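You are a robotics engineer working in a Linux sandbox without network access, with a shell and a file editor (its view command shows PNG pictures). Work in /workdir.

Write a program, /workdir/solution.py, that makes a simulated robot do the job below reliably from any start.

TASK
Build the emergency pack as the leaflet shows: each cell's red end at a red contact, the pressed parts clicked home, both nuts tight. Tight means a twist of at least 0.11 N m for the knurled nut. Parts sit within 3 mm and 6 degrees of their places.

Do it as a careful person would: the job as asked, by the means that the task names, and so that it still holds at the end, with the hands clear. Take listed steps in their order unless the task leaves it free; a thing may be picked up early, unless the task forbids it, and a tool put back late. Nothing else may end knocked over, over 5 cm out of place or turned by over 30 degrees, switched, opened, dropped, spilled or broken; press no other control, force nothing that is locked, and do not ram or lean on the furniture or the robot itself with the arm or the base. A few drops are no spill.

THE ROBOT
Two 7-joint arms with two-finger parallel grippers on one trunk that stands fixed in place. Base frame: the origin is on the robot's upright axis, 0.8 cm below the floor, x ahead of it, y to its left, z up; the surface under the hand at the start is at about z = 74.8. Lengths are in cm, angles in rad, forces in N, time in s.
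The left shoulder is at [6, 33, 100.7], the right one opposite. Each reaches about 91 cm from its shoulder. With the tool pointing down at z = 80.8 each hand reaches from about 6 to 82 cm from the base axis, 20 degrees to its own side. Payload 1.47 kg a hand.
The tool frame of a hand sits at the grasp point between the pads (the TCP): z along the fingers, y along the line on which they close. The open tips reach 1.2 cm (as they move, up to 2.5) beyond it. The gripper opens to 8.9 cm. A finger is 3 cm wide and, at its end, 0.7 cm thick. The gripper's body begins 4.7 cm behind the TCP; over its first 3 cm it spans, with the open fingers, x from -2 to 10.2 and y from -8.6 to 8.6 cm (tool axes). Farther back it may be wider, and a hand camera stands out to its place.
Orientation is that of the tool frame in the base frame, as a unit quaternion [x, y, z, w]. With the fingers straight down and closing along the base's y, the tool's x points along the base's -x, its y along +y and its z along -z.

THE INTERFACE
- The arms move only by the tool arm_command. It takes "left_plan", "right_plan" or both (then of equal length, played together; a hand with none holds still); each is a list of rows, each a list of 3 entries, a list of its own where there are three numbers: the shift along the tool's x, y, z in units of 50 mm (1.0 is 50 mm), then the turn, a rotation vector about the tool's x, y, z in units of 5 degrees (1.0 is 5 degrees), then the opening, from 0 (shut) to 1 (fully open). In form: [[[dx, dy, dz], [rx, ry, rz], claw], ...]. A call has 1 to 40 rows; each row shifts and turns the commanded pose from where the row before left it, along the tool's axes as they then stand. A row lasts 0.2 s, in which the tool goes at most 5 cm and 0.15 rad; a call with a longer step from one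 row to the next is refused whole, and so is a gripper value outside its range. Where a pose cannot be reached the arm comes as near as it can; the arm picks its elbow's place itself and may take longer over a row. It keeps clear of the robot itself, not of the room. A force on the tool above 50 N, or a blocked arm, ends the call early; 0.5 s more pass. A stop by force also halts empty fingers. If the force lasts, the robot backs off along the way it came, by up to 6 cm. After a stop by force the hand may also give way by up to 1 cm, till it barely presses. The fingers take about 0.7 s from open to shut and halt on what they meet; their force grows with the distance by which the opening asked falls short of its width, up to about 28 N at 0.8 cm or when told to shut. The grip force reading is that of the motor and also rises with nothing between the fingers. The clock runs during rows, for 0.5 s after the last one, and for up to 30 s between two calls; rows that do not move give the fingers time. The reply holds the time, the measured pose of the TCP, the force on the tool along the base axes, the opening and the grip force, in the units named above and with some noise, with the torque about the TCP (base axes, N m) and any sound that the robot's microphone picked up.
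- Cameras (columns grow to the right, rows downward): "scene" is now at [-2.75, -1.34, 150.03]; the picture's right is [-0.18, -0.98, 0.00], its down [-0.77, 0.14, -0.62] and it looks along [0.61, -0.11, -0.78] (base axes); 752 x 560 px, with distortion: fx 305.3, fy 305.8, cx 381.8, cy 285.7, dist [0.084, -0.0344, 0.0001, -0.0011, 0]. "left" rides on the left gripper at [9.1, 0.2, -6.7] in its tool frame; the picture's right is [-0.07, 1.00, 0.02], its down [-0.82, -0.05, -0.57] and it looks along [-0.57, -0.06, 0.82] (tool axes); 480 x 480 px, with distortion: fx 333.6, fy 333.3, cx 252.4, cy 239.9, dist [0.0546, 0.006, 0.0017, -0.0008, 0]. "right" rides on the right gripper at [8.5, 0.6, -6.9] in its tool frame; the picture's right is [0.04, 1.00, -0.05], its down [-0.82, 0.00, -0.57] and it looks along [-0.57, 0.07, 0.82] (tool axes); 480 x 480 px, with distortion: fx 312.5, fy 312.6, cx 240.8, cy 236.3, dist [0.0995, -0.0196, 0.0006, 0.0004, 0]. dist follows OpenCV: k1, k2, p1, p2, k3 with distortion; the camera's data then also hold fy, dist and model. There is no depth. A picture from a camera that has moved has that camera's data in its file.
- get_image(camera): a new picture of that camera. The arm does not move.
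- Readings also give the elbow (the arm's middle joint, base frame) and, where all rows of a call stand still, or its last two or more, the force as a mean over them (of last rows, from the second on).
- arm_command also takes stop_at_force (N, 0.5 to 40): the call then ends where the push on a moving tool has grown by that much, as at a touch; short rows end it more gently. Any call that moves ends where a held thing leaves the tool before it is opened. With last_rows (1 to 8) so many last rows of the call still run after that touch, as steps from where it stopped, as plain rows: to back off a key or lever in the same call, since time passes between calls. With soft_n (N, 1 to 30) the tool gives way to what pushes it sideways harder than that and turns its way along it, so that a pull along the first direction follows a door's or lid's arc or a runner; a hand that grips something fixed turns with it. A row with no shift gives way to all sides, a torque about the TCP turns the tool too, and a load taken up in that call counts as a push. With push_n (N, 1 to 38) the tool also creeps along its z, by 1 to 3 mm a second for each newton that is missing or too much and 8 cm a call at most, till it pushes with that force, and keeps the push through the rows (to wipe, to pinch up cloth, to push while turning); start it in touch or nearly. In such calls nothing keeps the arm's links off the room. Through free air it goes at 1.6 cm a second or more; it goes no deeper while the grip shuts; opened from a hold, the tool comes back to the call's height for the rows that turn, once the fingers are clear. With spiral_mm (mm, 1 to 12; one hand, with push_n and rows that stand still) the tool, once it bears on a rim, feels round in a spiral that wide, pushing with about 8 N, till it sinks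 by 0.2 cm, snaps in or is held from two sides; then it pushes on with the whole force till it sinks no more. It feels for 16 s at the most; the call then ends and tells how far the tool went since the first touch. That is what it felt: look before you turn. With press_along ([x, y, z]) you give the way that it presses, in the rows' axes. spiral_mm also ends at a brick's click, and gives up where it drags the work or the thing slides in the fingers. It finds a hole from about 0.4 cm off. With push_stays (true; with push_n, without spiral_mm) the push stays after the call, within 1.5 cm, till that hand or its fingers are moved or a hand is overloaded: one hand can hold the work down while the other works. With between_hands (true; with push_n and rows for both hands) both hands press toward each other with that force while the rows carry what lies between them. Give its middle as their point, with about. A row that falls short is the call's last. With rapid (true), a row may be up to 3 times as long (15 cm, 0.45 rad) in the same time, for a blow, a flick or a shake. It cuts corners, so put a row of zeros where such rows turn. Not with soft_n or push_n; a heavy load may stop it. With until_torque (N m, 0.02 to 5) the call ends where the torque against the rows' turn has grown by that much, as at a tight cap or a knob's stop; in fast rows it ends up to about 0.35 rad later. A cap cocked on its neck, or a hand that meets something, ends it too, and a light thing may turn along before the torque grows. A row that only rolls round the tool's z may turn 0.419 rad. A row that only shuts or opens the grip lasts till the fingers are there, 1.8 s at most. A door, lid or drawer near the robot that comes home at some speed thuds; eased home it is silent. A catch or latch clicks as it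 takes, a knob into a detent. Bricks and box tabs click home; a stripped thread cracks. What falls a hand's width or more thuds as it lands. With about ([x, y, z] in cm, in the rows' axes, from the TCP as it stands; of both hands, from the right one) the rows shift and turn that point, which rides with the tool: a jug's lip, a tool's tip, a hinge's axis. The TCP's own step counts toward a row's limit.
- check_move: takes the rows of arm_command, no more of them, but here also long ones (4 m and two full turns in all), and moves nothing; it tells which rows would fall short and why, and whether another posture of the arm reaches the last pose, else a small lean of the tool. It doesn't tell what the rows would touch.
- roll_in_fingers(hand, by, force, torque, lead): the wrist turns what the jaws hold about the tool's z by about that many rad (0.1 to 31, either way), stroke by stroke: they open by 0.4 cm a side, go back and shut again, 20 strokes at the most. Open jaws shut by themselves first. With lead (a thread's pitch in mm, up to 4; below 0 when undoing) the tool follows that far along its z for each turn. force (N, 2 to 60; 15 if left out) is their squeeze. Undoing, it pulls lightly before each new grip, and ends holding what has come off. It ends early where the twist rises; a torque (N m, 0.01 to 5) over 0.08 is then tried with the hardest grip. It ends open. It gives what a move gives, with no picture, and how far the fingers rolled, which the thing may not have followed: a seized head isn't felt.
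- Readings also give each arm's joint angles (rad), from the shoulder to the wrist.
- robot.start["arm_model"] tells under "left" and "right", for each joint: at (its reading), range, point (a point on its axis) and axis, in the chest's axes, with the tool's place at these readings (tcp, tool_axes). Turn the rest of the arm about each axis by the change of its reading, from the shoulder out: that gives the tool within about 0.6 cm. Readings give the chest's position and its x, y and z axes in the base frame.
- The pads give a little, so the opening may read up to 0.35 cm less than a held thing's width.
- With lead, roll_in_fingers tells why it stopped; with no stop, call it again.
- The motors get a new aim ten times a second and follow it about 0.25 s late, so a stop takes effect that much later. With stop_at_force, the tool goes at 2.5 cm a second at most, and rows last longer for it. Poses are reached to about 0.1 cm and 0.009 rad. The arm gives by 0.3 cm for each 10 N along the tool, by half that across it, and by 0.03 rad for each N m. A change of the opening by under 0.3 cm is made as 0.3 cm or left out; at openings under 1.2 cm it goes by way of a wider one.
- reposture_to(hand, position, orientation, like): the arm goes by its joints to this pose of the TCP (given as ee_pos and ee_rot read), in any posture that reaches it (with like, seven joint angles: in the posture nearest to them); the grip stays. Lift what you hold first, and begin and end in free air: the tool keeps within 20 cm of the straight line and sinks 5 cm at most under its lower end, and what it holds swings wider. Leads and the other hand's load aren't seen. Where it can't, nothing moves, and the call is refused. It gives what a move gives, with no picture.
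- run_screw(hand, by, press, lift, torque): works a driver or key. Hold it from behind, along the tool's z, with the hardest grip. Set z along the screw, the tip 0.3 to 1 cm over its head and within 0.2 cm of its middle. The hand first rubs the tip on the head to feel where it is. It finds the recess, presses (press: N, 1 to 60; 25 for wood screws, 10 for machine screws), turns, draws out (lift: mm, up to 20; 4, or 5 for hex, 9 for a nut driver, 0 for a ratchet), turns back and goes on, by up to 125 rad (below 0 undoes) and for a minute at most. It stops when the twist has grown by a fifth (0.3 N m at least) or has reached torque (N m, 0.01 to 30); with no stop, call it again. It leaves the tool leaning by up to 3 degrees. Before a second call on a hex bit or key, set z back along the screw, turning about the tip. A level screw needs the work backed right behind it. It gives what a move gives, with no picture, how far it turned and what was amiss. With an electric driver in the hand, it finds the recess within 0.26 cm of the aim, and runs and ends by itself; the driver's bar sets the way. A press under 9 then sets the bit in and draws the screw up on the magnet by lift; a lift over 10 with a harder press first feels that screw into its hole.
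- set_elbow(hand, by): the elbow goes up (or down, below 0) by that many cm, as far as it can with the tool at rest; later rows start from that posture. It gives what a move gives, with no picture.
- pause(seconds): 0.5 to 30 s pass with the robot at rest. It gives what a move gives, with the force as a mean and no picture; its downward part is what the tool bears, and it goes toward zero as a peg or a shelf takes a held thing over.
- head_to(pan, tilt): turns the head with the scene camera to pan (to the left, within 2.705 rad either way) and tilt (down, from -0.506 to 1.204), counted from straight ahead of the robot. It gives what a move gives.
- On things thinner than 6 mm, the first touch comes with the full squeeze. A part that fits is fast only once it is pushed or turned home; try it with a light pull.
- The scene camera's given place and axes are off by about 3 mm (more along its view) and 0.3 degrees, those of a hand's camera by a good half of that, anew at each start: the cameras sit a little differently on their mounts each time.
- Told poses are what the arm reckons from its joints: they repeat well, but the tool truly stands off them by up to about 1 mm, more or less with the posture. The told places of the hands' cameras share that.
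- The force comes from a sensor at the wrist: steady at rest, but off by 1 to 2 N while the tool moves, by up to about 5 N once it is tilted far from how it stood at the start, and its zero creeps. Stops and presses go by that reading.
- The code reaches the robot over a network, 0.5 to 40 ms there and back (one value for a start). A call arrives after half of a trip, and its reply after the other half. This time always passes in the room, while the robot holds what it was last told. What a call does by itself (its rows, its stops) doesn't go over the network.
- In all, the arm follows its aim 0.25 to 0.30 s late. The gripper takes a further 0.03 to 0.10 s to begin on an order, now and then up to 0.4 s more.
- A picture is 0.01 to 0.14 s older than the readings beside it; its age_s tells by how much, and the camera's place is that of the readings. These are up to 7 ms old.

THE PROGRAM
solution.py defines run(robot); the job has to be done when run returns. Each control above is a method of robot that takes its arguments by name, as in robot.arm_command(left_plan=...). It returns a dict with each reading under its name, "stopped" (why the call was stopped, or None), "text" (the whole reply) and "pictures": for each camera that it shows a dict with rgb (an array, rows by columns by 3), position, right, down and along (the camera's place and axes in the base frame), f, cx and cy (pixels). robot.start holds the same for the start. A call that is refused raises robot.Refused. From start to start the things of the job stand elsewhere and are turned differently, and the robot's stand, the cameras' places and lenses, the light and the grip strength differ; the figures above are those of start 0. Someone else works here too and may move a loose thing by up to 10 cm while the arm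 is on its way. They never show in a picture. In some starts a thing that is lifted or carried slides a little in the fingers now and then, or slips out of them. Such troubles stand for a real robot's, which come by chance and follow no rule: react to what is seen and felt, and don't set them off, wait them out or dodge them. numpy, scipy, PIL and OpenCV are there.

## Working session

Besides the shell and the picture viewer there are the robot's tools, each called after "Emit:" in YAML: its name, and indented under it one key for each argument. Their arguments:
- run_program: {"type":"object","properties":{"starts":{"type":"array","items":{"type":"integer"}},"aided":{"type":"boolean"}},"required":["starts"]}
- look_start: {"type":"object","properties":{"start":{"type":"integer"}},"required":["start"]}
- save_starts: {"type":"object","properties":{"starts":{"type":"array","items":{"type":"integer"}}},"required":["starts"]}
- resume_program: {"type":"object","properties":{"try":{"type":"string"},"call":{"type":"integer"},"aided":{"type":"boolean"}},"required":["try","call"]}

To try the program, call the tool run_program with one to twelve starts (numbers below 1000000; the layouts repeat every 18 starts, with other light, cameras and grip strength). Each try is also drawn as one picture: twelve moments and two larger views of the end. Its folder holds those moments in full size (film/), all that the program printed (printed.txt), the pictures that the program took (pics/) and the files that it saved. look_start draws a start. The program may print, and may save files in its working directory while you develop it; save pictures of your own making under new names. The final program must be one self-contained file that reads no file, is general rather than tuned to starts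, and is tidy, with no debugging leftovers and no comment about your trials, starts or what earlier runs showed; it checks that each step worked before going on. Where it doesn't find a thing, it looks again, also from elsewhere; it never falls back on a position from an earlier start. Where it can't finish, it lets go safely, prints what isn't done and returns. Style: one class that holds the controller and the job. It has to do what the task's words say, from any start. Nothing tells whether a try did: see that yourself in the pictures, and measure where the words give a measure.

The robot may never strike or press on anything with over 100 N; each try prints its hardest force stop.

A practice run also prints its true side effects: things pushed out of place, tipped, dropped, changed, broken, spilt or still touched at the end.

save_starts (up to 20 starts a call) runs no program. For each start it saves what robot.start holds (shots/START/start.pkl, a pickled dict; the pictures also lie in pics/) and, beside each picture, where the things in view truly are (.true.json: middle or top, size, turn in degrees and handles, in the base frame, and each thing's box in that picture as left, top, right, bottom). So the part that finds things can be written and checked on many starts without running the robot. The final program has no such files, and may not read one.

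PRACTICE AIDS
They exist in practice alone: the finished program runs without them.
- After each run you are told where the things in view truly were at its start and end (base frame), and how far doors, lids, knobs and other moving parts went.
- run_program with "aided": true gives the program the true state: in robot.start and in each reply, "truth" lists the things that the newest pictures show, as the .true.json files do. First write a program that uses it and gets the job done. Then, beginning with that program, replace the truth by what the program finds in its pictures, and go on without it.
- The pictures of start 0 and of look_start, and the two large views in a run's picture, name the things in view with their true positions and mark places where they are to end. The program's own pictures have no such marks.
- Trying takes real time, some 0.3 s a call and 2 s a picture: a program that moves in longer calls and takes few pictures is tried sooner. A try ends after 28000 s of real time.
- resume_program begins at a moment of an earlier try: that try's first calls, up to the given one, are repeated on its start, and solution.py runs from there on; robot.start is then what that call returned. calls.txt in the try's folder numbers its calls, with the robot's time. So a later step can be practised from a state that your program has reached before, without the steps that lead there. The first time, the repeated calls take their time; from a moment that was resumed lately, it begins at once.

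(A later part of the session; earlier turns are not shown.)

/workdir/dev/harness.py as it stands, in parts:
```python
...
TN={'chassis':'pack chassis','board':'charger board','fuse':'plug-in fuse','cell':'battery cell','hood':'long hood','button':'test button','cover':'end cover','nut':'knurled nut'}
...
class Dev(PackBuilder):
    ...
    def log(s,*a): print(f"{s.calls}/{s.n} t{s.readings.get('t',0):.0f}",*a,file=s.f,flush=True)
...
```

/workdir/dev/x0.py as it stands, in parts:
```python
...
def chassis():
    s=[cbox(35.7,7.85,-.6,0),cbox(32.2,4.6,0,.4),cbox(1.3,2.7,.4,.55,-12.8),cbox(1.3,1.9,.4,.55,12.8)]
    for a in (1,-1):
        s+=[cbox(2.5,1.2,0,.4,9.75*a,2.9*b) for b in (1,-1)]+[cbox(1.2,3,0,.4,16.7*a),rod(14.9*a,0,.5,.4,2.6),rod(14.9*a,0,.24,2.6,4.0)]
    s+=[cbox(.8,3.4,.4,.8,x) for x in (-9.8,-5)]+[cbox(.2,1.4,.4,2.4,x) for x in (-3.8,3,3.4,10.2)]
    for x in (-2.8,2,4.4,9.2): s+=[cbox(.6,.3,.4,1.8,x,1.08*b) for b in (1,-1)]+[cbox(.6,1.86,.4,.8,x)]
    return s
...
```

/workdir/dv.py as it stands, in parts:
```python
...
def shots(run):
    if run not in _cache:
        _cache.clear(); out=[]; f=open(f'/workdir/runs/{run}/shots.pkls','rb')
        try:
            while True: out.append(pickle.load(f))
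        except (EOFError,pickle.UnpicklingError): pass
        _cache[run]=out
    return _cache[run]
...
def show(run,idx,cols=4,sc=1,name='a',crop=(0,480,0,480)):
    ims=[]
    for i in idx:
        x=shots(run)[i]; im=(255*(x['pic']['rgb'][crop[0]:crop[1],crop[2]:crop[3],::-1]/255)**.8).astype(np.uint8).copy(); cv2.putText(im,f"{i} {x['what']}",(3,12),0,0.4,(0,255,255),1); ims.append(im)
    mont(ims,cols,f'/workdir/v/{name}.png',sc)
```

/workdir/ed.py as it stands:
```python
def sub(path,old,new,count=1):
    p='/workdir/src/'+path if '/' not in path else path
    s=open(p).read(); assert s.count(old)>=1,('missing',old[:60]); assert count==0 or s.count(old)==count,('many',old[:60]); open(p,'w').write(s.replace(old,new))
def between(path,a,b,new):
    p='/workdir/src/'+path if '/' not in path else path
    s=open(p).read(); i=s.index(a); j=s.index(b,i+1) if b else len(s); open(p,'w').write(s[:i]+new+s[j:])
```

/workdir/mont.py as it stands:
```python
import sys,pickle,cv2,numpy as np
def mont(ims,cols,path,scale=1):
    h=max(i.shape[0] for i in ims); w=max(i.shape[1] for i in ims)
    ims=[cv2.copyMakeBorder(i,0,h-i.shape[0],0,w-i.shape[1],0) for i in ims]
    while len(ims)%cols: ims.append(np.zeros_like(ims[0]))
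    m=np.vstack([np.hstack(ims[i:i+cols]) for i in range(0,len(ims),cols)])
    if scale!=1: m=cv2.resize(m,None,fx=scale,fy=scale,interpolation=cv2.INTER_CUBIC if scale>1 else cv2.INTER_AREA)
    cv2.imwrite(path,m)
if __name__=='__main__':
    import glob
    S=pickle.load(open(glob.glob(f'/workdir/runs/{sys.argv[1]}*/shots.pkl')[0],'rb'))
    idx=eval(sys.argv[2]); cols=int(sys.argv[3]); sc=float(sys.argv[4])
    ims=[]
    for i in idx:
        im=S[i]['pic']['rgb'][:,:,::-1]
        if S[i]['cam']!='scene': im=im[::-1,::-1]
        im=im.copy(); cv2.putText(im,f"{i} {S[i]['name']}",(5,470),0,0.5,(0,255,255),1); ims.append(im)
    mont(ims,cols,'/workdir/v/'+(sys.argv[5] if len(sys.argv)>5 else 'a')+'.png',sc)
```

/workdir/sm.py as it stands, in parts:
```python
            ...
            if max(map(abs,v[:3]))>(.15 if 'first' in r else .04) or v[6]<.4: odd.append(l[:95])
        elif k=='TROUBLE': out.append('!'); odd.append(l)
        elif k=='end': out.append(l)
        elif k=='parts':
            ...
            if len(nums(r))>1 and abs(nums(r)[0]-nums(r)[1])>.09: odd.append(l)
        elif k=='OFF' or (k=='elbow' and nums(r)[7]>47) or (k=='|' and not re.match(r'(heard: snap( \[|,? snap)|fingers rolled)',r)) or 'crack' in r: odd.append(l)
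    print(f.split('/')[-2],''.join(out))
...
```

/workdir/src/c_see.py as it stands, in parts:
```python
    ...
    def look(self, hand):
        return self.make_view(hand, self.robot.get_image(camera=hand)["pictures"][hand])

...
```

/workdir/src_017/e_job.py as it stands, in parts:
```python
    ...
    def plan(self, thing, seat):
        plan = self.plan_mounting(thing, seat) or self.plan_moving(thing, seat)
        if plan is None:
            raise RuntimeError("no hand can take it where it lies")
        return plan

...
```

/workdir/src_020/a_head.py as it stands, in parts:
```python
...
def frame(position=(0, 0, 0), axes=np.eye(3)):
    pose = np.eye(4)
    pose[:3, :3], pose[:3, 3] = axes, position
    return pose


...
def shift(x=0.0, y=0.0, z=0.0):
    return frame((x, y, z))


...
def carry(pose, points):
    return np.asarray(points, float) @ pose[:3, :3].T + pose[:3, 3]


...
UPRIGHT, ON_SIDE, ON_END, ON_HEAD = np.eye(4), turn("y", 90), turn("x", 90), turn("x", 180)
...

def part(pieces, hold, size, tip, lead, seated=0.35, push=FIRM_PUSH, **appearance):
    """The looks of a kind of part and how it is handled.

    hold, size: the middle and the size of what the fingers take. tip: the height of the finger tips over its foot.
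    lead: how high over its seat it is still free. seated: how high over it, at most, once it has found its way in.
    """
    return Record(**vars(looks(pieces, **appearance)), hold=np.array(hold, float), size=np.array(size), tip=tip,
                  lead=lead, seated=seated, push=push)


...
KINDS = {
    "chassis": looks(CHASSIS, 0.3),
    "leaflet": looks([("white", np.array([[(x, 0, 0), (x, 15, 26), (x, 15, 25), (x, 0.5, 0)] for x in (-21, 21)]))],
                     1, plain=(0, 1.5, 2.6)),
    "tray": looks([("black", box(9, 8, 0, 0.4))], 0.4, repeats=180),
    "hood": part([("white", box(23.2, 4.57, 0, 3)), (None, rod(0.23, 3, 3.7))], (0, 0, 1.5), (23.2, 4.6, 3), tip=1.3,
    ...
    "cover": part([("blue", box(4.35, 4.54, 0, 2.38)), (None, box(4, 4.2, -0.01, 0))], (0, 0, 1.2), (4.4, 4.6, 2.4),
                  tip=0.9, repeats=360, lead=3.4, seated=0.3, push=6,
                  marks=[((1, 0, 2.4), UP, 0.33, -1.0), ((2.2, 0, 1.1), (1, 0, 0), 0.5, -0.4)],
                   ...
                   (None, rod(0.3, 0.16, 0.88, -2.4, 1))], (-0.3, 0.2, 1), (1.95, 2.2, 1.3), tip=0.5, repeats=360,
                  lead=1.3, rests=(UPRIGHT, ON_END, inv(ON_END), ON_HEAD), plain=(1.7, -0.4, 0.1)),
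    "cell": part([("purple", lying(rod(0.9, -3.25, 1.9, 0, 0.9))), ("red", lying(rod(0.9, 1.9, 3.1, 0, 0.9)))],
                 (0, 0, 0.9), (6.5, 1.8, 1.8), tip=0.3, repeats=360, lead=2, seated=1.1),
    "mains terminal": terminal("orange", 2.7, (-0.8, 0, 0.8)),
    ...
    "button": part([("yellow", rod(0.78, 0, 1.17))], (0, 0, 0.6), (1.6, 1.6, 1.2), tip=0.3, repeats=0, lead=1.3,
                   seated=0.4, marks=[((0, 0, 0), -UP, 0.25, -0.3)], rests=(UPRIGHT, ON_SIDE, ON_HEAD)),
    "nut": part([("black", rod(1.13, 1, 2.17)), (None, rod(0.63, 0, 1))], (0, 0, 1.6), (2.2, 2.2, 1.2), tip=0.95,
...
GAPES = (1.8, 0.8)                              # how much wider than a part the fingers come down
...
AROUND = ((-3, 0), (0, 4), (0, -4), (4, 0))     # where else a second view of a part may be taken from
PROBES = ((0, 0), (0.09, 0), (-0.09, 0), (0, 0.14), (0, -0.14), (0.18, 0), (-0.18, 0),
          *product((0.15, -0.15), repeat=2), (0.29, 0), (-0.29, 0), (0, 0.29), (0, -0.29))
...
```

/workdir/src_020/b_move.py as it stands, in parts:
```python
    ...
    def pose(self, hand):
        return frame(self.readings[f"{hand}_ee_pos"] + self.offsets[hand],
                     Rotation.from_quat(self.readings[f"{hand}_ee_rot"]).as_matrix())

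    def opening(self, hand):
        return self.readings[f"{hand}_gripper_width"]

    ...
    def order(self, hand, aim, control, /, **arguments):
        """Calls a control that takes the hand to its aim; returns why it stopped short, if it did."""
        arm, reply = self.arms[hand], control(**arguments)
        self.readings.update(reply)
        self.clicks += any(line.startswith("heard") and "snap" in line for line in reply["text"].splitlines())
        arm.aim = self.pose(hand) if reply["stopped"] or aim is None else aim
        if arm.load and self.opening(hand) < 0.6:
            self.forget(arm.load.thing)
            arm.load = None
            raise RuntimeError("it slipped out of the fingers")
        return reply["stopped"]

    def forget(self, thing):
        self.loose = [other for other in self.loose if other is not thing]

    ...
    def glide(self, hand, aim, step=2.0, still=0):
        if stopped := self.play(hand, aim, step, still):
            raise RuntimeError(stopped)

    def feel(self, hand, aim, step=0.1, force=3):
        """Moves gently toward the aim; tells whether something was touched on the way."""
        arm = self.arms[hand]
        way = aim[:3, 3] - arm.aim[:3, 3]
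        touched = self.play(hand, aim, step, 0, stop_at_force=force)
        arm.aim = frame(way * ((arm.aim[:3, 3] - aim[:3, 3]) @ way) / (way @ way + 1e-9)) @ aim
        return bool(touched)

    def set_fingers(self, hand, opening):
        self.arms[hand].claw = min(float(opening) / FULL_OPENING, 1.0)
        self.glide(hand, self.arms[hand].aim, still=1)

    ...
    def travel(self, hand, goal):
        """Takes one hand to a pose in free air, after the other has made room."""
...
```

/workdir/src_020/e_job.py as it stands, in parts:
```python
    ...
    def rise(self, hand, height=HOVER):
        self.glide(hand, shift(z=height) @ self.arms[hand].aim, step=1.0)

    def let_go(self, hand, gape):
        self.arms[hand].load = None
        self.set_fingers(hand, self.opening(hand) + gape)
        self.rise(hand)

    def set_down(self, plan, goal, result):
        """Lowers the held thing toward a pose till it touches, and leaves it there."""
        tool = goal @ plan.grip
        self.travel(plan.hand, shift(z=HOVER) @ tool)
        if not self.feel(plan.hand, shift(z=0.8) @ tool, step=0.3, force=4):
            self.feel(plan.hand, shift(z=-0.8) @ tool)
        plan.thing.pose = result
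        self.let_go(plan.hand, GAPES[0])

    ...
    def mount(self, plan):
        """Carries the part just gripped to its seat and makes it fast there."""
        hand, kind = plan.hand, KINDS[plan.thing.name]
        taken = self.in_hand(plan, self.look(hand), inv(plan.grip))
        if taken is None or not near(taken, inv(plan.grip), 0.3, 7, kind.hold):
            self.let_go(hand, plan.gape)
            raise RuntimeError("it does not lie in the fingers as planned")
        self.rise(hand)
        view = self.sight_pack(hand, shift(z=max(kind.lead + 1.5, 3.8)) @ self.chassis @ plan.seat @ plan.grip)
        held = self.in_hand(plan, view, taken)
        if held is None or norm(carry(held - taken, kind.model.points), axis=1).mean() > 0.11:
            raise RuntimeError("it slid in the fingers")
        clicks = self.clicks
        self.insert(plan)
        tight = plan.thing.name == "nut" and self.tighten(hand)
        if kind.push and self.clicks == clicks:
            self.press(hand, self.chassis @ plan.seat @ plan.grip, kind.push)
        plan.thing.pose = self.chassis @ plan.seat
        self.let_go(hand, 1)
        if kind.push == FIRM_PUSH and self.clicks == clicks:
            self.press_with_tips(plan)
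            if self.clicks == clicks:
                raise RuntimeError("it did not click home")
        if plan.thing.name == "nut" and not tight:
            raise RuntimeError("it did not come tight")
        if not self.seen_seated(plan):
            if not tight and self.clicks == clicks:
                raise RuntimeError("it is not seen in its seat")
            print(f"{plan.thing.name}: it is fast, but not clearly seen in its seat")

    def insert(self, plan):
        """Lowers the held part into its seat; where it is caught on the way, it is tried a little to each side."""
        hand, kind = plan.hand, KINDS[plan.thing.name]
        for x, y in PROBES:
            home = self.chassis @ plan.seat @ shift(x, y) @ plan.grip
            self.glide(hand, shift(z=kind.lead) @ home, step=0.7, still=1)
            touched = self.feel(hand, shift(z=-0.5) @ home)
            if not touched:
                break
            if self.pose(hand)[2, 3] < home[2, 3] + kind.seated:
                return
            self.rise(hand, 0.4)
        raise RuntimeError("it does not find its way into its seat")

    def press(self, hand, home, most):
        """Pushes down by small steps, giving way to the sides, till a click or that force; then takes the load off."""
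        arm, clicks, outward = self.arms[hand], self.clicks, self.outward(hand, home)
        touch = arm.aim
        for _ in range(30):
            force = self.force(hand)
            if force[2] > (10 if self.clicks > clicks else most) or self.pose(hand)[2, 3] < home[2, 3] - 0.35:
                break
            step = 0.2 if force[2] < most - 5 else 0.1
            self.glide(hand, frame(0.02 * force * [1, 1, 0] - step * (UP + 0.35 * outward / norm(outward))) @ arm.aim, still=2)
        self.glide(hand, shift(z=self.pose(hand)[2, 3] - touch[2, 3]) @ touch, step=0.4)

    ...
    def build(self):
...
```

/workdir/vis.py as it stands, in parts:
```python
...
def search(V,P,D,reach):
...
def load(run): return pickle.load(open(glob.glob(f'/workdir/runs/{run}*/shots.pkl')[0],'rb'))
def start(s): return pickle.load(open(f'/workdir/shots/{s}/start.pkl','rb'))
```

```bash
cd /workdir && grep -n -A22 'inspect button' runs/020_start23/log.txt | head -40 | cut -c1-230; echo; sed -n '/inspect fuse/,/seat fuse/p' runs/020_start41/log.txt | cut -c1-260 | head -40
```

```text
81:374/63 t552  inspect button left (80.91,24.19,73.20 yaw -15.6 tilt 0.0) d 0.3 sc [0.97] err [-0.09 -0.01  0.  ] tyaw -79.0 ttilt 0
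82-377/63 t559  take left move [ 22.5 -10.    0. ] roll 0 to (43.70,1.34,73.20 yaw -22.5 tilt 0.0) gape 1.8 w 1.60/2.09 g 27.9 off [-0.08 -0.   -0.01] [ 0.59 -0.1   1.07 -2.86]
83-387/63 t577    touch 0.81 above aim [ 0.1 -0.6  0.4]
84:396/65 t587  inspect button left (43.69,1.31,73.20 yaw -1.5 tilt 0.0) d 0.0 sc [0.98] err [-0.01  0.01  0.  ] tyaw -85.0 ttilt 0
85-399/65 t594  take left mount gape 1.8 w 1.55/1.60 g 28.2 off [0.03 0.   0.07] [ 2.16 -0.05  0.57 -1.91]
86-400/66 t594   held button first [ 0.03 -0.    0.03] [-0.1 -0.3 -0. ] sup 0.93 err [-0.04  0.06  0.03] tyaw -85.0 ttilt 0
87-403/66 t598 TROUBLE button it slipped out of the fingers
88-419/68 t622    | heard: thud [ 0.1 -0.5  0. ] w 8.83 z 106.66
89-429/72 t632 parts cover0.93[ 62. -33.] cover0.88[ 49. -12.] butto0.54[44. 17.] nut0.89[76. -3.] nut0.91[ 73. -18.]
90:435/74 t648  inspect button left (44.97,15.52,73.98 yaw 41.5 tilt 90.0) d 1.6 sc [0.92] err [0.01 0.01 0.  ] tyaw 132.0 ttilt 87
91:440/76 t653  inspect button left (44.95,15.54,73.98 yaw 41.4 tilt 90.0) d 0.0 sc [0.9] err [-0.01  0.02  0.  ] tyaw 132.0 ttilt 87
92-443/76 t660  take left move [ 90. -10.   0.] roll 90 to (46.59,0.90,73.44 yaw 60.0 tilt 18.0) gape 1.8 w 1.60/1.56 g 27.9 off [-0.03 -0.    0.07] [2.29 0.28 0.64 0.82]
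93-452/76 t677    touch 0.60 above aim [-0.7 -0.6  0.8]
94:461/78 t687  inspect button left (46.75,1.09,73.20 yaw -4.6 tilt 0.0) d 0.1 sc [0.98] err [ 0.05 -0.01  0.  ] tyaw 150.0 ttilt 0
95-464/78 t694  take left mount gape 1.8 w 1.55/1.60 g 27.8 off [0.   0.   0.09] [ 2.05 -0.01  0.61  2.16]
96-465/79 t694   held button first [0. 0. 0.] [ 0.  -0.8  0. ] sup 0.94 err [-0.01  0.08  0.09] tyaw 150.0 ttilt 0
97-472/81 t701   pack left moved (-0.00,-0.03,0.00 yaw 0.2 tilt 0.0) sup 0.73
98-472/81 t701   held button second [-0. -0. -0.] [ 0.   0.4 -0. ] sup 0.81 err [0.01 0.1  0.11] tyaw 150.0 ttilt 0
99-474/81 t707   insert button [0.14]
100-484/81 t719    | heard: snap [ 0.7  0.1 21.4] w 1.55 z 80.00
101-485/81 t720   press click peak [-0.8  0.3 21.8] z [ 0.11  0.09 -0.01 -0.  ] end [ 0.6 -0.5  0.2] n 12
102-488/82 t724  seat button (0.01,-0.02,0.01 yaw -0.1 tilt 0.0) sup 0.93 err [0.05 0.05 0.  ] tyaw 150.0 ttilt 0
103-495/84 t732  inspect cover left (49.27,-11.70,73.21 yaw -94.9 tilt 0.0) d 0.3 sc [0.88] err [-0.03  0.   -0.  ] tyaw -95.0 ttilt 0
104-498/84 t740  take left mount gape 1.8 w 4.61/4.60 g 27.3 off [0.   0.   0.09] [ 1.54 -0.04  0.84 -0.83]
105-499/85 t740   held cover first [ 0.03 -0.01  0.04] [-0.   0.1 -0.1] sup 0.87 err [-0.03  0.    0.07] tyaw -95.0 ttilt 0
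106-503/85 t750    elbow left [ 0.84  0.44 -0.65  1.95  0.34  0.87  1.5 ] [-13.43 -45.32  51.69]
107-504/85 t751    elbow left [ 0.83  0.46 -0.64  1.95  0.35  0.85  1.49] [-13.13 -45.01  51.29]
108-506/86 t752    elbow left [ 0.84  0.44 -0.65  1.95  0.34  0.87  1.5 ] [-13.44 -45.36  51.68]
109-507/86 t753    elbow left [ 0.78  0.56 -0.61  1.79  0.36  0.94  1.47] [-12.35 -42.73  49.49]
110-510/87 t755   pack left moved (0.02,0.02,0.00 yaw -0.0 tilt 0.0) sup 0.76
111-510/87 t755   held cover second [0.01 0.01 0.01] [ 0.1 -0.5 -0. ] sup 0.89 err [0.05 0.06 0.09] tyaw 85.0 ttilt 0
112-512/87 t765   insert cover [0.02]
113-517/87 t771   press NOCLICK peak [ 0.3 -0.1  6.9] z [0.02 0.02 0.02 0.02] end [-0.1 -0.3  0.2] n 6
114-520/88 t774  seat cover (0.14,-0.04,0.08 yaw 0.1 tilt 0.1) sup 0.94 err [ 0.02 -0.03 -0.  ] tyaw 85.0 ttilt 0
115-531/90 t788  inspect cover right (62.02,-33.49,73.21 yaw -125.9 tilt 0.0) d 0.2 sc [0.98] err [ 0.03 -0.09 -0.  ] tyaw -126.0 ttilt 0
116-534/90 t795  take right mount gape 1.8 w 4.61/4.60 g 28.2 off [-0.04  0.    0.05] [ 1.86 -0.02  0.7  -0.95]

97/18 t163  inspect fuse right (66.52,-32.11,74.66 yaw 36.4 tilt 90.0) d 1.5 sc [0.96] err [ 0.21 -0.07  0.17] tyaw 36.0 ttilt 90
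105/20 t175  inspect fuse right (66.42,-32.14,74.66 yaw 36.3 tilt 90.0) d 0.1 sc [0.9] err [ 0.12 -0.1   0.17] tyaw 36.0 ttilt 90
108/20 t182  take right move [ 90. -10.   0.] roll 90 to (46.64,0.04,74.32 yaw 150.0 tilt 18.0) gape 1.8 w 2.01/1.98 g 28.7 off [-0.07  0.    0.06] [ 1.33 -0.12  1.1  -0.51]
120/20 t205    touch 0.71 above aim [0.9 0.6 0.3]
130/22 t219  inspect fuse right (46.91,-0.06,74.17 yaw 150.2 tilt 0.0) d 0.5 sc [0.87] err [0.21 0.04 0.17] tyaw -30.0 ttilt 0
133/22 t226  take right mount gape 1.8 w 2.01/2.00 g 28.0 off [0.03 0.   0.08] [2.01 0.   0.66 1.2 ]
134/23 t226   held fuse first [ 0.01 -0.    0.01] [ 0.   0.4 -0. ] sup 0.78 err [0.21 0.03 0.27] tyaw -30.0 ttilt 0
138/23 t232    | stopped in row 5 (right hand): the held thing left the tool; the commanded pose is now the measured one [-0.3 -0.2 -0.1] w 0.0 z 85.09
138/23 t232 TROUBLE fuse it slipped out of the fingers
161/29 t262 parts hood0.68[70.  1.] cover0.90[ 49. -22.] cover0.96[ 61. -43.] cell0.78[55. 25.] cell0.74[64. 22.] mains0.92[75. 20.] fuse0.59[51.  1.] butto0.86[80. 14.] lamp 0.83[ 82. -33.] nut0.84[ 75. -13.] nut0.84[ 72. -28.]
168/31 t285  inspect fuse left (50.99,1.38,75.64 yaw 89.3 tilt 180.0) d 0.2 sc [0.75] err [-0.11 -0.02  0.17] tyaw -91.0 ttilt 180
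171/31 t293  take left move [270. -10.   0.] roll 90 to (46.79,0.75,75.57 yaw 150.0 tilt 108.0) gape 1.8 w 0.99/0.97 g 28.0 off [ 0.01  0.   -0.03] [ 2.09 -0.26  0.46 -2.29]
176/31 t299    | heard: thud / stopped in row 5 (left hand): the held thing left the tool; the commanded pose is now the measured one [0.7 0.3 0.1] w 0.0 z 93.40
176/31 t299 TROUBLE fuse it slipped out of the fingers
202/37 t331 parts hood0.68[70.  1.] cover0.93[ 49. -22.] cover0.92[ 61. -43.] cell0.75[55. 25.] cell0.72[64. 22.] mains0.92[75. 20.] butto0.87[80. 14.] lamp 0.77[ 82. -33.] nut0.81[ 72. -28.] nut0.82[ 75. -13.]
227/43 t377 parts hood0.64[70.  1.] cover0.97[ 61. -43.] cover0.87[ 49. -22.] cell0.74[55. 25.] cell0.70[64. 22.] mains0.93[75. 20.] fuse0.62[30. 12.] butto0.90[80. 14.] lamp 0.82[ 82. -33.] nut0.84[ 72. -28.] nut0.81[ 75. -13.]
233/45 t398  inspect fuse left (29.51,11.70,75.16 yaw 102.6 tilt 90.0) d 0.6 sc [0.7] err [-0.07  0.06  0.17] tyaw -78.0 ttilt 90
240/47 t408  inspect fuse left (29.63,11.68,75.16 yaw 102.0 tilt 90.0) d 0.1 sc [0.66] err [0.04 0.03 0.17] tyaw -78.0 ttilt 90
243/47 t415  take left move [ 90. -10.   0.] roll 90 to (46.25,0.04,74.48 yaw 120.0 tilt 18.0) gape 1.8 w 0.99/0.97 g 27.9 off [-0.01 -0.   -0.04] [2.65 0.24 0.58 0.64]
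252/47 t431    touch 0.76 above aim [ 0.8 -0.4  0.9]
262/49 t442  inspect fuse left (46.34,0.22,74.17 yaw 119.6 tilt 0.0) d 0.1 sc [0.65] err [-0.06  0.02  0.17] tyaw -60.0 ttilt 0
265/49 t449  take left mount gape 1.8 w 2.01/2.00 g 28.0 off [0.   0.   0.07] [2.04 0.01 0.64 2.76]
266/50 t449   held fuse first [-0.07  0.   -0.07] [ 0.  -2.2 -0. ] sup 0.78 err [-0.07  0.14  0.06] tyaw -60.0 ttilt 0
274/52 t458   pack left moved (-0.04,-0.01,0.00 yaw 0.0 tilt 0.0) sup 0.64
274/52 t458   held fuse second [-0.01  0.   -0.01] [ 0.   3.4 -0. ] sup 0.92 err [-0.02  0.15  0.05] tyaw -95.0 ttilt 0
276/52 t464   insert fuse [0.12]
286/52 t476    | heard: snap [-0.2  0.6 22.4] w 2.01 z 78.85
287/52 t477   press click peak [-0.2  0.6 22.4] z [ 0.09  0.08 -0.    0.02] end [ 5.9 -0.6 -1.2] n 12
290/53 t480  seat fuse (-0.03,-0.04,-0.00 yaw 0.8 tilt 0.0) sup 0.91 err [0.01 0.07 0.12] tyaw -95.0 ttilt 0
```

```bash
cd /workdir && sed -n '398,422p' runs/020_start23/calls.txt | cut -c1-200; ls runs/020_start23 runs/020_start23/film
```

```text
398 592.9 s arm_command
399 594.1 s arm_command
400 594.1 s get_image
401 595.7 s arm_command
402 596.7 s arm_command
403 598.1 s arm_command
404 600.5 s reposture_to
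405 602.9 s reposture_to
406 604.9 s arm_command
407 607.0 s reposture_to
408 608.2 s arm_command
409 609.8 s arm_command
410 609.8 s get_image
411 611.7 s reposture_to
412 612.9 s arm_command
413 612.9 s get_image
414 614.7 s reposture_to
415 616.4 s reposture_to
416 617.6 s arm_command
417 619.5 s reposture_to
418 620.6 s arm_command
419 622.2 s arm_command
420 622.2 s get_image
421 624.1 s reposture_to
422 625.3 s arm_command
runs/020_start23:
calls.txt
film
film.png
log.txt
pics
printed.txt
shots.pkls
solution.py
world1.pkl
world2.pkl

runs/020_start23/film:
00_0s.png
01_33s.png
02_91s.png
03_132s.png
04_184s.png
05_258s.png
06_404s.png
07_558s.png
08_727s.png
09_857s.png
10_1073s.png
11_1234s.png
```

```bash
cd /workdir && cat > x.py <<'E'
from dv import *
S=shots('020_start23')
for x in S[64:75]:
    print(x['n'],x['call'],x['what'],x['hand'],x['state']['readings']['t'],[(t['centre'],t['tilt'],t['yaw']) for t in x['truth'] if 'button' in t['name']])
show('020_start23',range(66,72),3,1)
E
python3 x.py
```

```text
64 396 inspect button left 586.9 [([43.7, 1.3, 73.8], 0, -85.0)]
65 400 take left 594.1 [([43.7, 1.3, 73.8], 0, -85.0)]
66 410 survey right 609.8 [([30.2, 34.6, 135.5], 32, 20.0)]
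67 413 survey right 612.9 [([30.2, 34.6, 135.5], 32, 20.0)]
68 420 survey left 622.2 [([44.7, 16.9, 74.0], 90, 133.0)]
69 423 survey left 625.3 [([45.4, 15.9, 74.0], 87, 132.0)]
70 426 survey left 628.5 [([45.4, 15.9, 74.0], 87, 132.0)]
71 429 survey left 631.7 [([45.4, 15.9, 74.0], 87, 132.0)]
72 433 inspect button left 645.9 [([45.4, 15.9, 74.0], 87, 132.0)]
73 435 inspect button left 648.4 [([45.4, 15.9, 74.0], 87, 132.0)]
74 438 inspect button left 651.8 [([45.4, 15.9, 74.0], 87, 132.0)]
```

View /workdir/v/a.png

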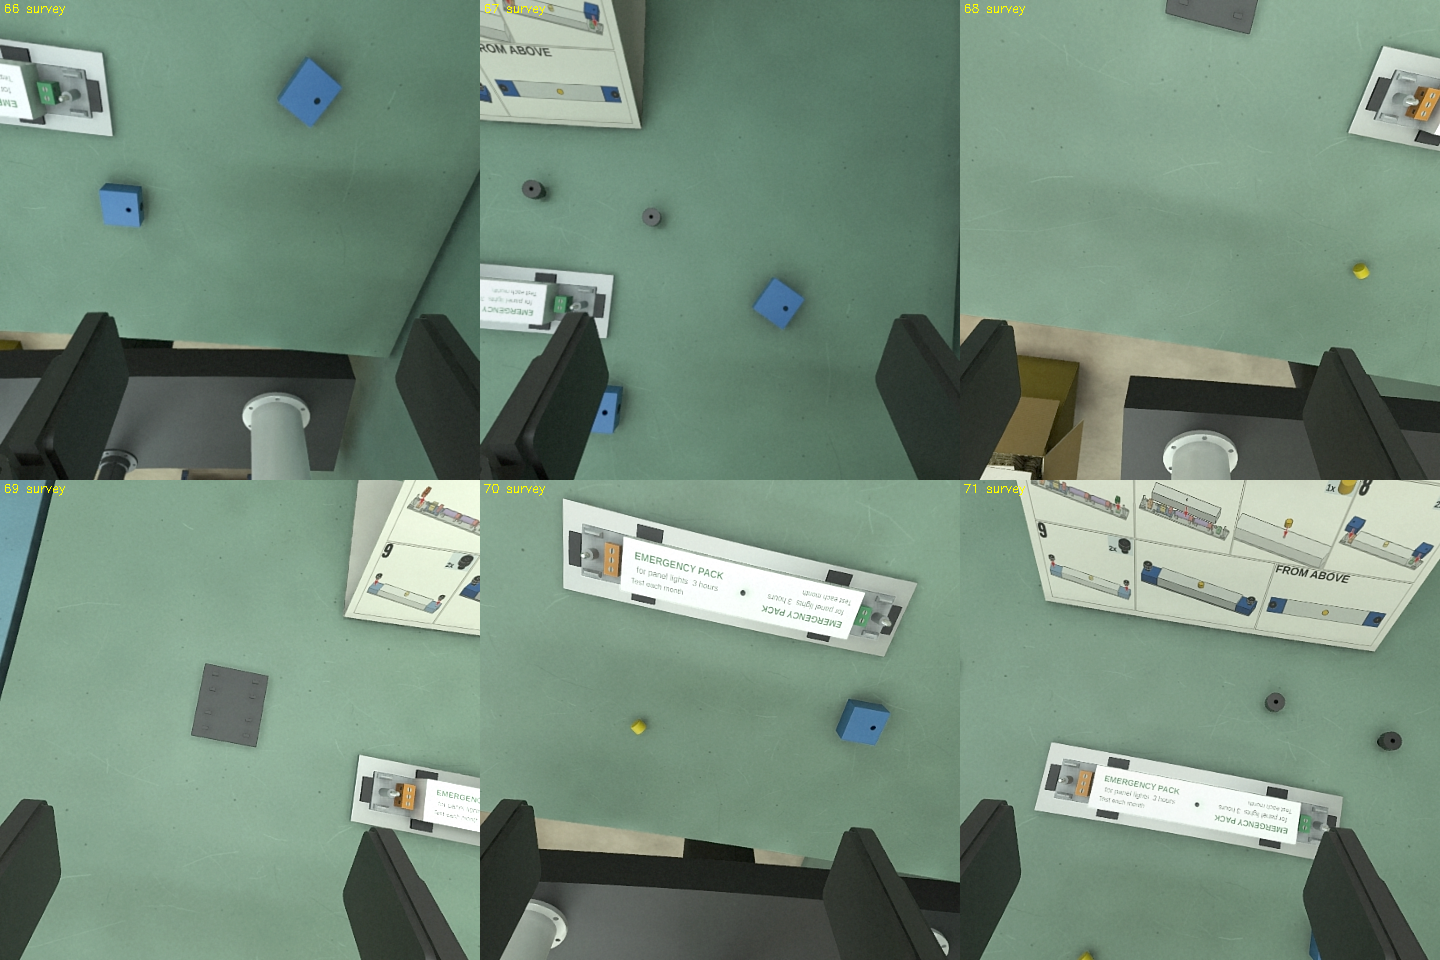

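```bash
cd /workdir && for r in 020_start39 020_start20 020_start25 020_start41 020_start40 020_start30; do echo == $r; python3 - <<E
import re
L=open('runs/$r/log.txt').read().split('\n')
for i,l in enumerate(L):
    if ' insert ' in l and len(re.findall(r'-?\d+\.\d*',l))>3:
        for m in L[i-4:i+1]+[x for x in L[i+1:i+9] if ' seat ' in x][:1]:
            if 'elbow' not in m: print(re.sub(' +',' ',m)[:170])
        print()
E
done
```

```text
== 020_start39
74/14 t142 take left mount gape 1.8 w 2.21/2.20 g 27.6 off [-0.01 0. 0.03] [ 1.95 -0.03 0.7 -1.35]
75/15 t142 held board first [ 0.02 -0. 0.01] [-0. -2.9 -0. ] sup 0.83 err [-0.01 0.07 0.06] tyaw -120.0 ttilt 0
83/17 t152 pack left moved (-0.07,-0.01,-0.00 yaw -0.0 tilt 0.0) sup 0.80
83/17 t152 held board second [0.06 0. 0.06] [ 0. -2.3 -0.1] sup 0.57 err [-0.01 0.03 0.28] tyaw -84.0 ttilt 2
128/17 t212 insert board [0.37 0.37 0.37 0.79 0.36 1.05 1.02 1.03 0.42 1.05 1.01 1.01 1.03 1.03 1.01]

813/130 t1392 take right mount gape 1.8 w 2.29/2.20 g 28.2 off [-0. -0. 0.05] [ 2.02 -0.01 0.67 1.15]
814/131 t1392 held nut first [-0.04 -0. -0.04] [-0. -0.1 -0. ] sup 0.55 err [-0.03 -0.08 -0.06] tyaw 28.0 ttilt 0
822/133 t1401 pack right moved (0.06,0.02,-0.00 yaw -0.1 tilt 0.0) sup 0.73
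822/133 t1401 held nut second [ 0.01 -0.01 0.02] [-0. 1.2 0. ] sup 0.76 err [ 0.02 -0.02 -0.03] tyaw -30.0 ttilt 0
867/133 t1467 insert nut [1.07 1.09 0.96 1.06 1.06 1.05 1.01 1.06 1.05 1.08 1.06 1.07 1.08 1.07 1.05]

884/135 t1494 take right mount gape 1.8 w 2.29/2.20 g 27.9 off [ 0.03 -0. -0.02] [ 2.03 -0.03 0.67 1.08]
885/136 t1494 held nut first [-0.02 -0. -0.01] [-0. 0.1 0. ] sup 0.58 err [-0. -0.01 -0.05] tyaw 28.0 ttilt 0
893/138 t1503 pack right moved (0.04,-0.03,-0.00 yaw 0.0 tilt 0.0) sup 0.76
893/138 t1503 held nut second [ 0. -0.01 0.01] [-0. 1. 0.] sup 0.73 err [-0.02 0.02 -0.06] tyaw -35.0 ttilt 0
913/138 t1536 insert nut [1.11 1.08 0.91 1.09 1.1 1.09 0.44]
919/139 t1694 seat nut (-0.11,-0.03,-0.01 yaw 0.2 tilt 0.0) sup 0.85 err [ 0.01 -0.12 0.01] tyaw -44.0 ttilt 0

== 020_start20
443/74 t647 take right mount gape 1.8 w 4.59/4.60 g 28.0 off [-0.01 0. -0.04] [ 2.51 -0.04 0.45 1.67]
444/75 t647 held cover first [0.07 0.02 0.07] [ 0.1 -0.5 -0.1] sup 0.77 err [0.01 0.19 0.01] tyaw 88.0 ttilt 0
452/77 t659 pack right moved (0.05,0.01,0.00 yaw 0.2 tilt 0.0) sup 0.75
452/77 t659 held cover second [ 0.01 -0. 0. ] [-0. -0.3 0. ] sup 0.89 err [-0.02 -0.23 -0.02] tyaw -91.0 ttilt 0
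487/77 t709 insert cover [ 3.01 3.01 3.02 2.99 3. 3.01 3.02 3. 3.01 3.01 3. -0. ]
495/78 t718 seat cover (0.21,-0.01,0.04 yaw 0.3 tilt 0.0) sup 0.55 err [-0.03 -0.05 -0.01] tyaw -90.0 ttilt 0

== 020_start25
52/12 t99 take right mount gape 1.8 w 2.20/2.20 g 27.7 off [ 0.01 0. -0.01] [ 1.23 -0.02 0.99 -0.52]
53/13 t99 held board first [-0.02 0. -0.03] [ 0. -2.2 0.1] sup 0.47 err [0.16 0.04 0.27] tyaw 33.0 ttilt 0
61/15 t110 pack right moved (-0.18,0.10,0.00 yaw -0.1 tilt 0.0) sup 0.61
61/15 t110 held board second [-0.02 -0. -0.03] [-0.1 -1.8 -0.1] sup 0.50 err [ 0.06 -0.02 0.24] tyaw -87.0 ttilt 0
78/15 t135 insert board [0.81 0.59 0.81 0.8 0.63 0.13]
90/16 t149 seat board (0.06,0.02,0.06 yaw 0.2 tilt 0.1) sup 0.85 err [0.1 0.18 0.1 ] tyaw -87.0 ttilt 0

376/60 t547 take left mount gape 1.8 w 1.55/1.60 g 28.1 off [0.01 0. 0.03] [1.59 0.04 0.81 2.37]
377/61 t547 held button first [ 0.01 -0. 0.01] [-0. 0.4 0. ] sup 0.83 err [-0. 0.04 -0.05] tyaw 167.0 ttilt 0
384/63 t554 pack left moved (-0.17,-0.02,-0.00 yaw -0.2 tilt 0.0) sup 0.50
384/63 t554 held button second [-0.01 -0.01 -0.01] [-0. 2.8 0. ] sup 0.75 err [-0.02 0.03 -0.04] tyaw 175.0 ttilt 0
401/63 t581 insert button [0.7 0.56 0.69 0.69 0.73 0.39]
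414/64 t596 seat button (0.14,0.04,-0.01 yaw 0.1 tilt 0.0) sup 0.92 err [-0.13 0.29 0.1 ] tyaw 174.0 ttilt 0

== 020_start41
470/84 t754 take left mount gape 1.8 w 2.67/2.70 g 28.3 off [0.03 0. 0.06] [2.04 0.02 0.64 2.75]
471/85 t754 held mains terminal first [-0.07 0. -0.07] [ 0.1 1.1 -0.1] sup 0.68 err [-0.16 0.19 0.06] tyaw 120.0 ttilt 0
478/87 t761 pack left moved (-0.03,-0.24,-0.02 yaw 0.2 tilt 0.0) sup 0.61
478/87 t761 held mains terminal second [0. 0. 0.] [ 0. -0.2 -0. ] sup 0.90 err [-0.02 0.17 0.03] tyaw 85.0 ttilt 0
489/87 t779 insert mains terminal [0.58 0.61 0.61 0.12]
504/88 t796 seat mains terminal (0.02,0.08,0.01 yaw -0.2 tilt 0.0) sup 0.82 err [-0.12 0.11 0.17] tyaw 85.0 ttilt 0

542/94 t858 take right mount gape 1.8 w 1.89/1.90 g 28.0 off [0.03 0. 0.11] [ 2.11 -0.01 0.62 1.26]
543/95 t858 held lamp terminal first [ 0.02 -0. 0.02] [-0. 1.2 0. ] sup 0.64 err [0.27 0.03 0.32] tyaw -31.0 ttilt 0
551/97 t867 pack right moved (0.09,0.33,0.01 yaw -0.2 tilt 0.0) sup 0.74
551/97 t867 held lamp terminal second [0.05 0. 0.05] [ 0. 0.6 -0. ] sup 0.75 err [ 0.17 -0.1 0.42] tyaw -95.0 ttilt 0
577/97 t903 insert lamp terminal [0.74 0.73 0.74 0.74 0.72 0.72 0.73 0.72 0.25]
588/98 t916 seat lamp terminal (-0.01,0.01,0.00 yaw 0.5 tilt 0.0) sup 0.79 err [0.24 0. 0.18] tyaw -95.0 ttilt 0

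631/106 t974 held hood first [ 0.05 -0.01 0.05] [0.1 0.2 0.1] sup 0.90 err [-0. 0.1 0.07] tyaw -94.0 ttilt 0
643/108 t986 pack left moved (-0.05,-0.04,-0.00 yaw -0.2 tilt 0.0) sup 0.61
643/108 t986 held hood second [-0. -0. -0.] [ 0. 0. -0.] sup 0.92 err [-0.03 0.05 0.06] tyaw -96.0 ttilt 0
644/108 t988 OFF left (0.02,0.11,0.18 yaw 0.2 tilt 0.2) [ 0.62 0.87 -0.05 1.2 0.05 1.07 2.03]
654/108 t1017 insert hood [0.63 0.69 0.56 0.17]
668/109 t1034 seat hood (-0.17,0.03,-0.11 yaw -0.0 tilt 0.0) sup 0.88 err [-0.13 0.07 0.17] tyaw -96.0 ttilt 0

== 020_start40
657/106 t1120 take right mount gape 1.8 w 2.28/2.20 g 27.8 off [0.02 0. 0.06] [ 1.71 -0.01 0.8 1.67]
658/107 t1120 held nut first [0. 0. 0.] [-0. 0.2 0. ] sup 0.52 err [ 0.05 -0.01 -0. ] tyaw -110.0 ttilt 0
665/109 t1127 pack right moved (0.18,0.08,0.00 yaw -0.2 tilt 0.0) sup 0.57
665/109 t1127 held nut second [ 0. -0.01 0.01] [ 0. 0.7 -0. ] sup 0.71 err [0.06 0.05 0.01] tyaw -111.0 ttilt 0
685/109 t1158 insert nut [1.13 1.1 1.02 1.11 1.09 1.11 0.46]
691/110 t1314 seat nut (-0.16,-0.08,-0.01 yaw -0.9 tilt 0.0) sup 0.82 err [ 0.09 -0.23 0. ] tyaw -133.0 ttilt 0

== 020_start30
561/94 t959 take right mount gape 1.8 w 2.24/2.20 g 28.2 off [-0.01 0. -0.02] [ 0.68 0.02 1.23 -0.07]
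562/95 t959 held nut first [-0.05 0.01 -0.04] [ 0.1 0.6 -0. ] sup 0.59 err [ 0.02 -0.03 -0.21] tyaw -73.0 ttilt 0
571/97 t970 pack right moved (0.06,-0.09,-0.00 yaw 0.4 tilt 0.0) sup 0.60
571/97 t970 held nut second [ 0.02 -0. 0.01] [-0. -0.7 -0. ] sup 0.60 err [-0.02 0.03 -0.14] tyaw 17.0 ttilt 0
585/97 t991 insert nut [1.11 1.11 1.11 1.13 0.47]
591/98 t1140 seat nut (0.12,-0.16,0.00 yaw -1.3 tilt 0.0) sup 0.82 err [ 0.14 0.04 -0.08] tyaw -1.0 ttilt 0
```

```bash
cd /workdir && cat > st.py <<'E'
import re,glob,sys,numpy as np,collections
ok=collections.defaultdict(list); bad=collections.defaultdict(list); cnt=collections.defaultdict(list)
for a in sys.argv[1:]:
  for f in glob.glob(f'runs/{a}*/log.txt'):
    L=open(f).read().split('\n')
    for i,l in enumerate(L):
        m=re.search(r' insert (.*?) \[(.*)\]',l)
        if m and m[2].strip():
            v=[float(x) for x in m[2].split()]; fail='TROUBLE' in L[i+1]
            bad[m[1]]+=v if fail else v[:-1]; ok[m[1]]+=[] if fail else v[-1:]; cnt[m[1]].append(len(v))
for k in ok: print(k,len(ok[k]),'ok',np.round(np.percentile(ok[k],[0,10,50,90,100]),2),'bad low',sorted(bad[k])[:9],'med',np.median(bad[k]) if bad[k] else '', 'probes',sorted(c for c in cnt[k] if c>1))
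E
python3 st.py 016 017 020
```

```text
board 27 ok [0.1  0.12 0.13 0.14 0.29] bad low [0.36, 0.37, 0.37, 0.37, 0.42, 0.59, 0.62, 0.63, 0.78] med 0.8 probes [2, 3, 6, 15]
fuse 25 ok [-0.02  0.12  0.14  0.16  0.29] bad low [] med  probes []
cell 50 ok [0.6  0.65 0.68 0.73 0.94] bad low [1.65, 1.68] med 1.665 probes [3]
mains terminal 24 ok [0.09 0.11 0.13 0.16 0.26] bad low [0.57, 0.58, 0.58, 0.58, 0.59, 0.59, 0.61, 0.61] med 0.585 probes [2, 4, 5]
lamp terminal 24 ok [0.08 0.11 0.13 0.16 0.25] bad low [0.72, 0.72, 0.72, 0.73, 0.73, 0.74, 0.74, 0.74] med 0.73 probes [9]
hood 24 ok [0.09 0.1  0.13 0.17 0.29] bad low [0.49, 0.51, 0.52, 0.52, 0.56, 0.6, 0.6, 0.63, 0.65] med 0.685 probes [4, 11, 15]
button 23 ok [0.07 0.12 0.13 0.16 0.39] bad low [0.41, 0.44, 0.45, 0.56, 0.69, 0.69, 0.7, 0.73] med 0.625 probes [2, 2, 2, 6]
cover 46 ok [-0.21 -0.12  0.    0.05  0.27] bad low [1.02, 1.03, 1.13, 1.21, 1.21, 1.24, 2.78, 2.87, 2.87] med 3.0 probes [2, 2, 2, 2, 2, 2, 2, 2, 2, 2, 3, 5, 12]
nut 46 ok [0.44 0.45 0.47 0.51 0.7 ] bad low [0.76, 0.91, 0.96, 0.97, 0.99, 1.0, 1.01, 1.02, 1.02] med 1.08 probes [2, 2, 2, 2, 2, 3, 3, 3, 3, 3, 3, 5, 5, 7, 7, 15]
```

```bash
cd /workdir && cat > x.py <<'E'
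from ed import *
between('a_head.py','PROBES = (','TUCKED','''PROBES = sorted(((0.11 * (i + j / 2), 0.095 * j) for i, j in product(range(-3, 4), repeat=2)), key=norm)[:31]
''')
sub('a_head.py','lead, seated=0.35,','lead, seated=0.42,')
sub('a_head.py','lead=1.3, rests=(UPRIGHT, ON_END','lead=1.3, seated=0.48, rests=(UPRIGHT, ON_END')
sub('a_head.py','lead=3.4, seated=0.3,','lead=3.4,')
sub('a_head.py','seated=1.1)','seated=1.2)')
sub('a_head.py','seated=0.4, marks','marks')
between('e_job.py','    def insert(','    def press(','''    def insert(self, plan):
        """Lowers the held part into its seat; if it is caught, it is tried round the spot where it went deepest."""
        hand, kind = plan.hand, KINDS[plan.thing.name]
        spots, best_spot, least_height = list(PROBES), (0, 0), np.inf
        while spots:
            spot = spots.pop(norm(np.subtract(spots, best_spot) * (1, 1.2), axis=1).argmin())
            home = self.chassis @ plan.seat @ shift(*spot) @ plan.grip
            self.glide(hand, shift(z=kind.lead) @ home, step=0.7, still=1)
            if not self.feel(hand, shift(z=-0.5) @ home):
                break
            height = self.pose(hand)[2, 3] - home[2, 3]
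            if height < kind.seated:
                return
            if height < least_height - 0.06:
                best_spot, least_height = spot, height
            self.rise(hand, 0.4)
        raise RuntimeError("it does not find its way into its seat")

''')
between('b_move.py','        if arm.load and self.opening(hand) < 0.6:','    def forget','''        fallen = "left the tool" in (reply["stopped"] or "")
        if arm.load and self.knows(arm.load.thing) and (fallen or self.opening(hand) < 0.6):
            self.forget(arm.load.thing)
            arm.load = None if fallen else arm.load    # what has not fallen may be caught behind the pads
            raise RuntimeError("it slipped out of the fingers")
        return reply["stopped"]

''')
E
grep -n "Record(name" src/*.py; grep -n "is not thing\|is thing\|is not apart" src/*.py
```

```text
src/c_see.py:333:        return Record(name=name, pose=pose, score=score, merit=score + 0.2 * marks + 0.04 * pose[2, 2])
src/b_move.py:81:        things = [thing for thing in (*self.loose, self.tray) if thing and thing is not apart_from]
src/b_move.py:108:        self.loose = [other for other in self.loose if other is not thing]
src/d_plan.py:116:        others = sorted((other for other in loose if other is not thing),
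src/e_job.py:104:        views = self.blank(views, [other for other in self.loose if other is not thing])
```

```bash
cd /workdir && cat >> x.py <<'E'
between('b_move.py','        if arm.load and self.knows','    def forget','''        if arm.load and (fallen or self.opening(hand) < 0.6):
            plan, arm.load = arm.load, None
            self.forget(plan.thing)
            if not fallen:                      # it may be caught behind the pads
                self.rise(hand, 2)
                self.set_down(plan, plan.source, plan.source)
            raise RuntimeError("it slipped out of the fingers")
        return reply["stopped"]

''')
sub('e_job.py','''    def let_go(self, hand, gape):
        self.arms[hand].load = None
        self.set_fingers(hand, self.opening(hand) + gape)
        self.rise(hand)
''','''    def let_go(self, plan, gape):
        self.arms[plan.hand].load = None
        self.set_fingers(plan.hand, max(self.opening(plan.hand), plan.width) + gape)
        self.rise(plan.hand)
''')
sub('e_job.py','self.let_go(plan.hand, GAPES[0])','self.let_go(plan, GAPES[0])')
sub('e_job.py','self.let_go(hand, plan.gape)','self.let_go(plan, plan.gape)')
sub('e_job.py','self.let_go(hand, 1)','self.let_go(plan, 1)')
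E
python3 x.py
cat > dev/drop.py <<'E'
class Drop(Dev):
    """lets chosen parts fall over the pack, once each"""
    def sight_pack(s,hand,hover,*a,**k):
        arm=s.arms[hand]; i=len(s.mounted)
        if not hasattr(s,'rng'):
            seed=int(s.robot.start['pictures']['left']['rgb'].astype(int).sum()); s.rng=np.random.default_rng(seed+SALT); s.todo=set(s.rng.choice(12,DROPS,replace=False))
        if arm.load and i in s.todo:
            s.todo.remove(i); plan=arm.load
            d=s.chassis[:3,:3]@s.rng.uniform((-3,-2,0),(3,2,1.5))
            s.travel(hand,frame(d)@hover); arm.load=None; s.set_fingers(hand,s.opening(hand)+1); s.forget(plan.thing)
            s.glide(hand,shift(z=3)@arm.aim,still=10); s.what='dropped '+plan.thing.name; s.look(hand)
            s.log('DROP',plan.thing.name,[(carry(inv(s.chassis),t['centre']),t['tilt']) for t in s.truth if t['name']==TN.get(plan.thing.name,plan.thing.name)])
            raise RuntimeError('dropped on purpose')
        return super().sight_pack(hand,hover,*a,**k)
SALT,DROPS=0,5
def run(robot):
    b=Drop(robot); b.build(); b.log('end',len(b.mounted),'real %.0f'%(time.time()-b.t0))
E
sed -i "s/elif k=='end': out.append(l)/elif k=='DROP': odd.append(l); out.append('D')\n        elif k=='end': out.append(l)/; s/elif k=='TROUBLE': out.append('!'); odd.append(l)/elif k=='TROUBLE': out.append('!'); odd+=[l]*('on purpose' not in l and 'slipped' not in l)/; s/elif k=='OFF' or/elif (k=='OFF' and max(map(abs,nums(r)[:3]))>.3) or/" sm.py
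./mk.sh harness drop
```

```text
1405 solution.py
```

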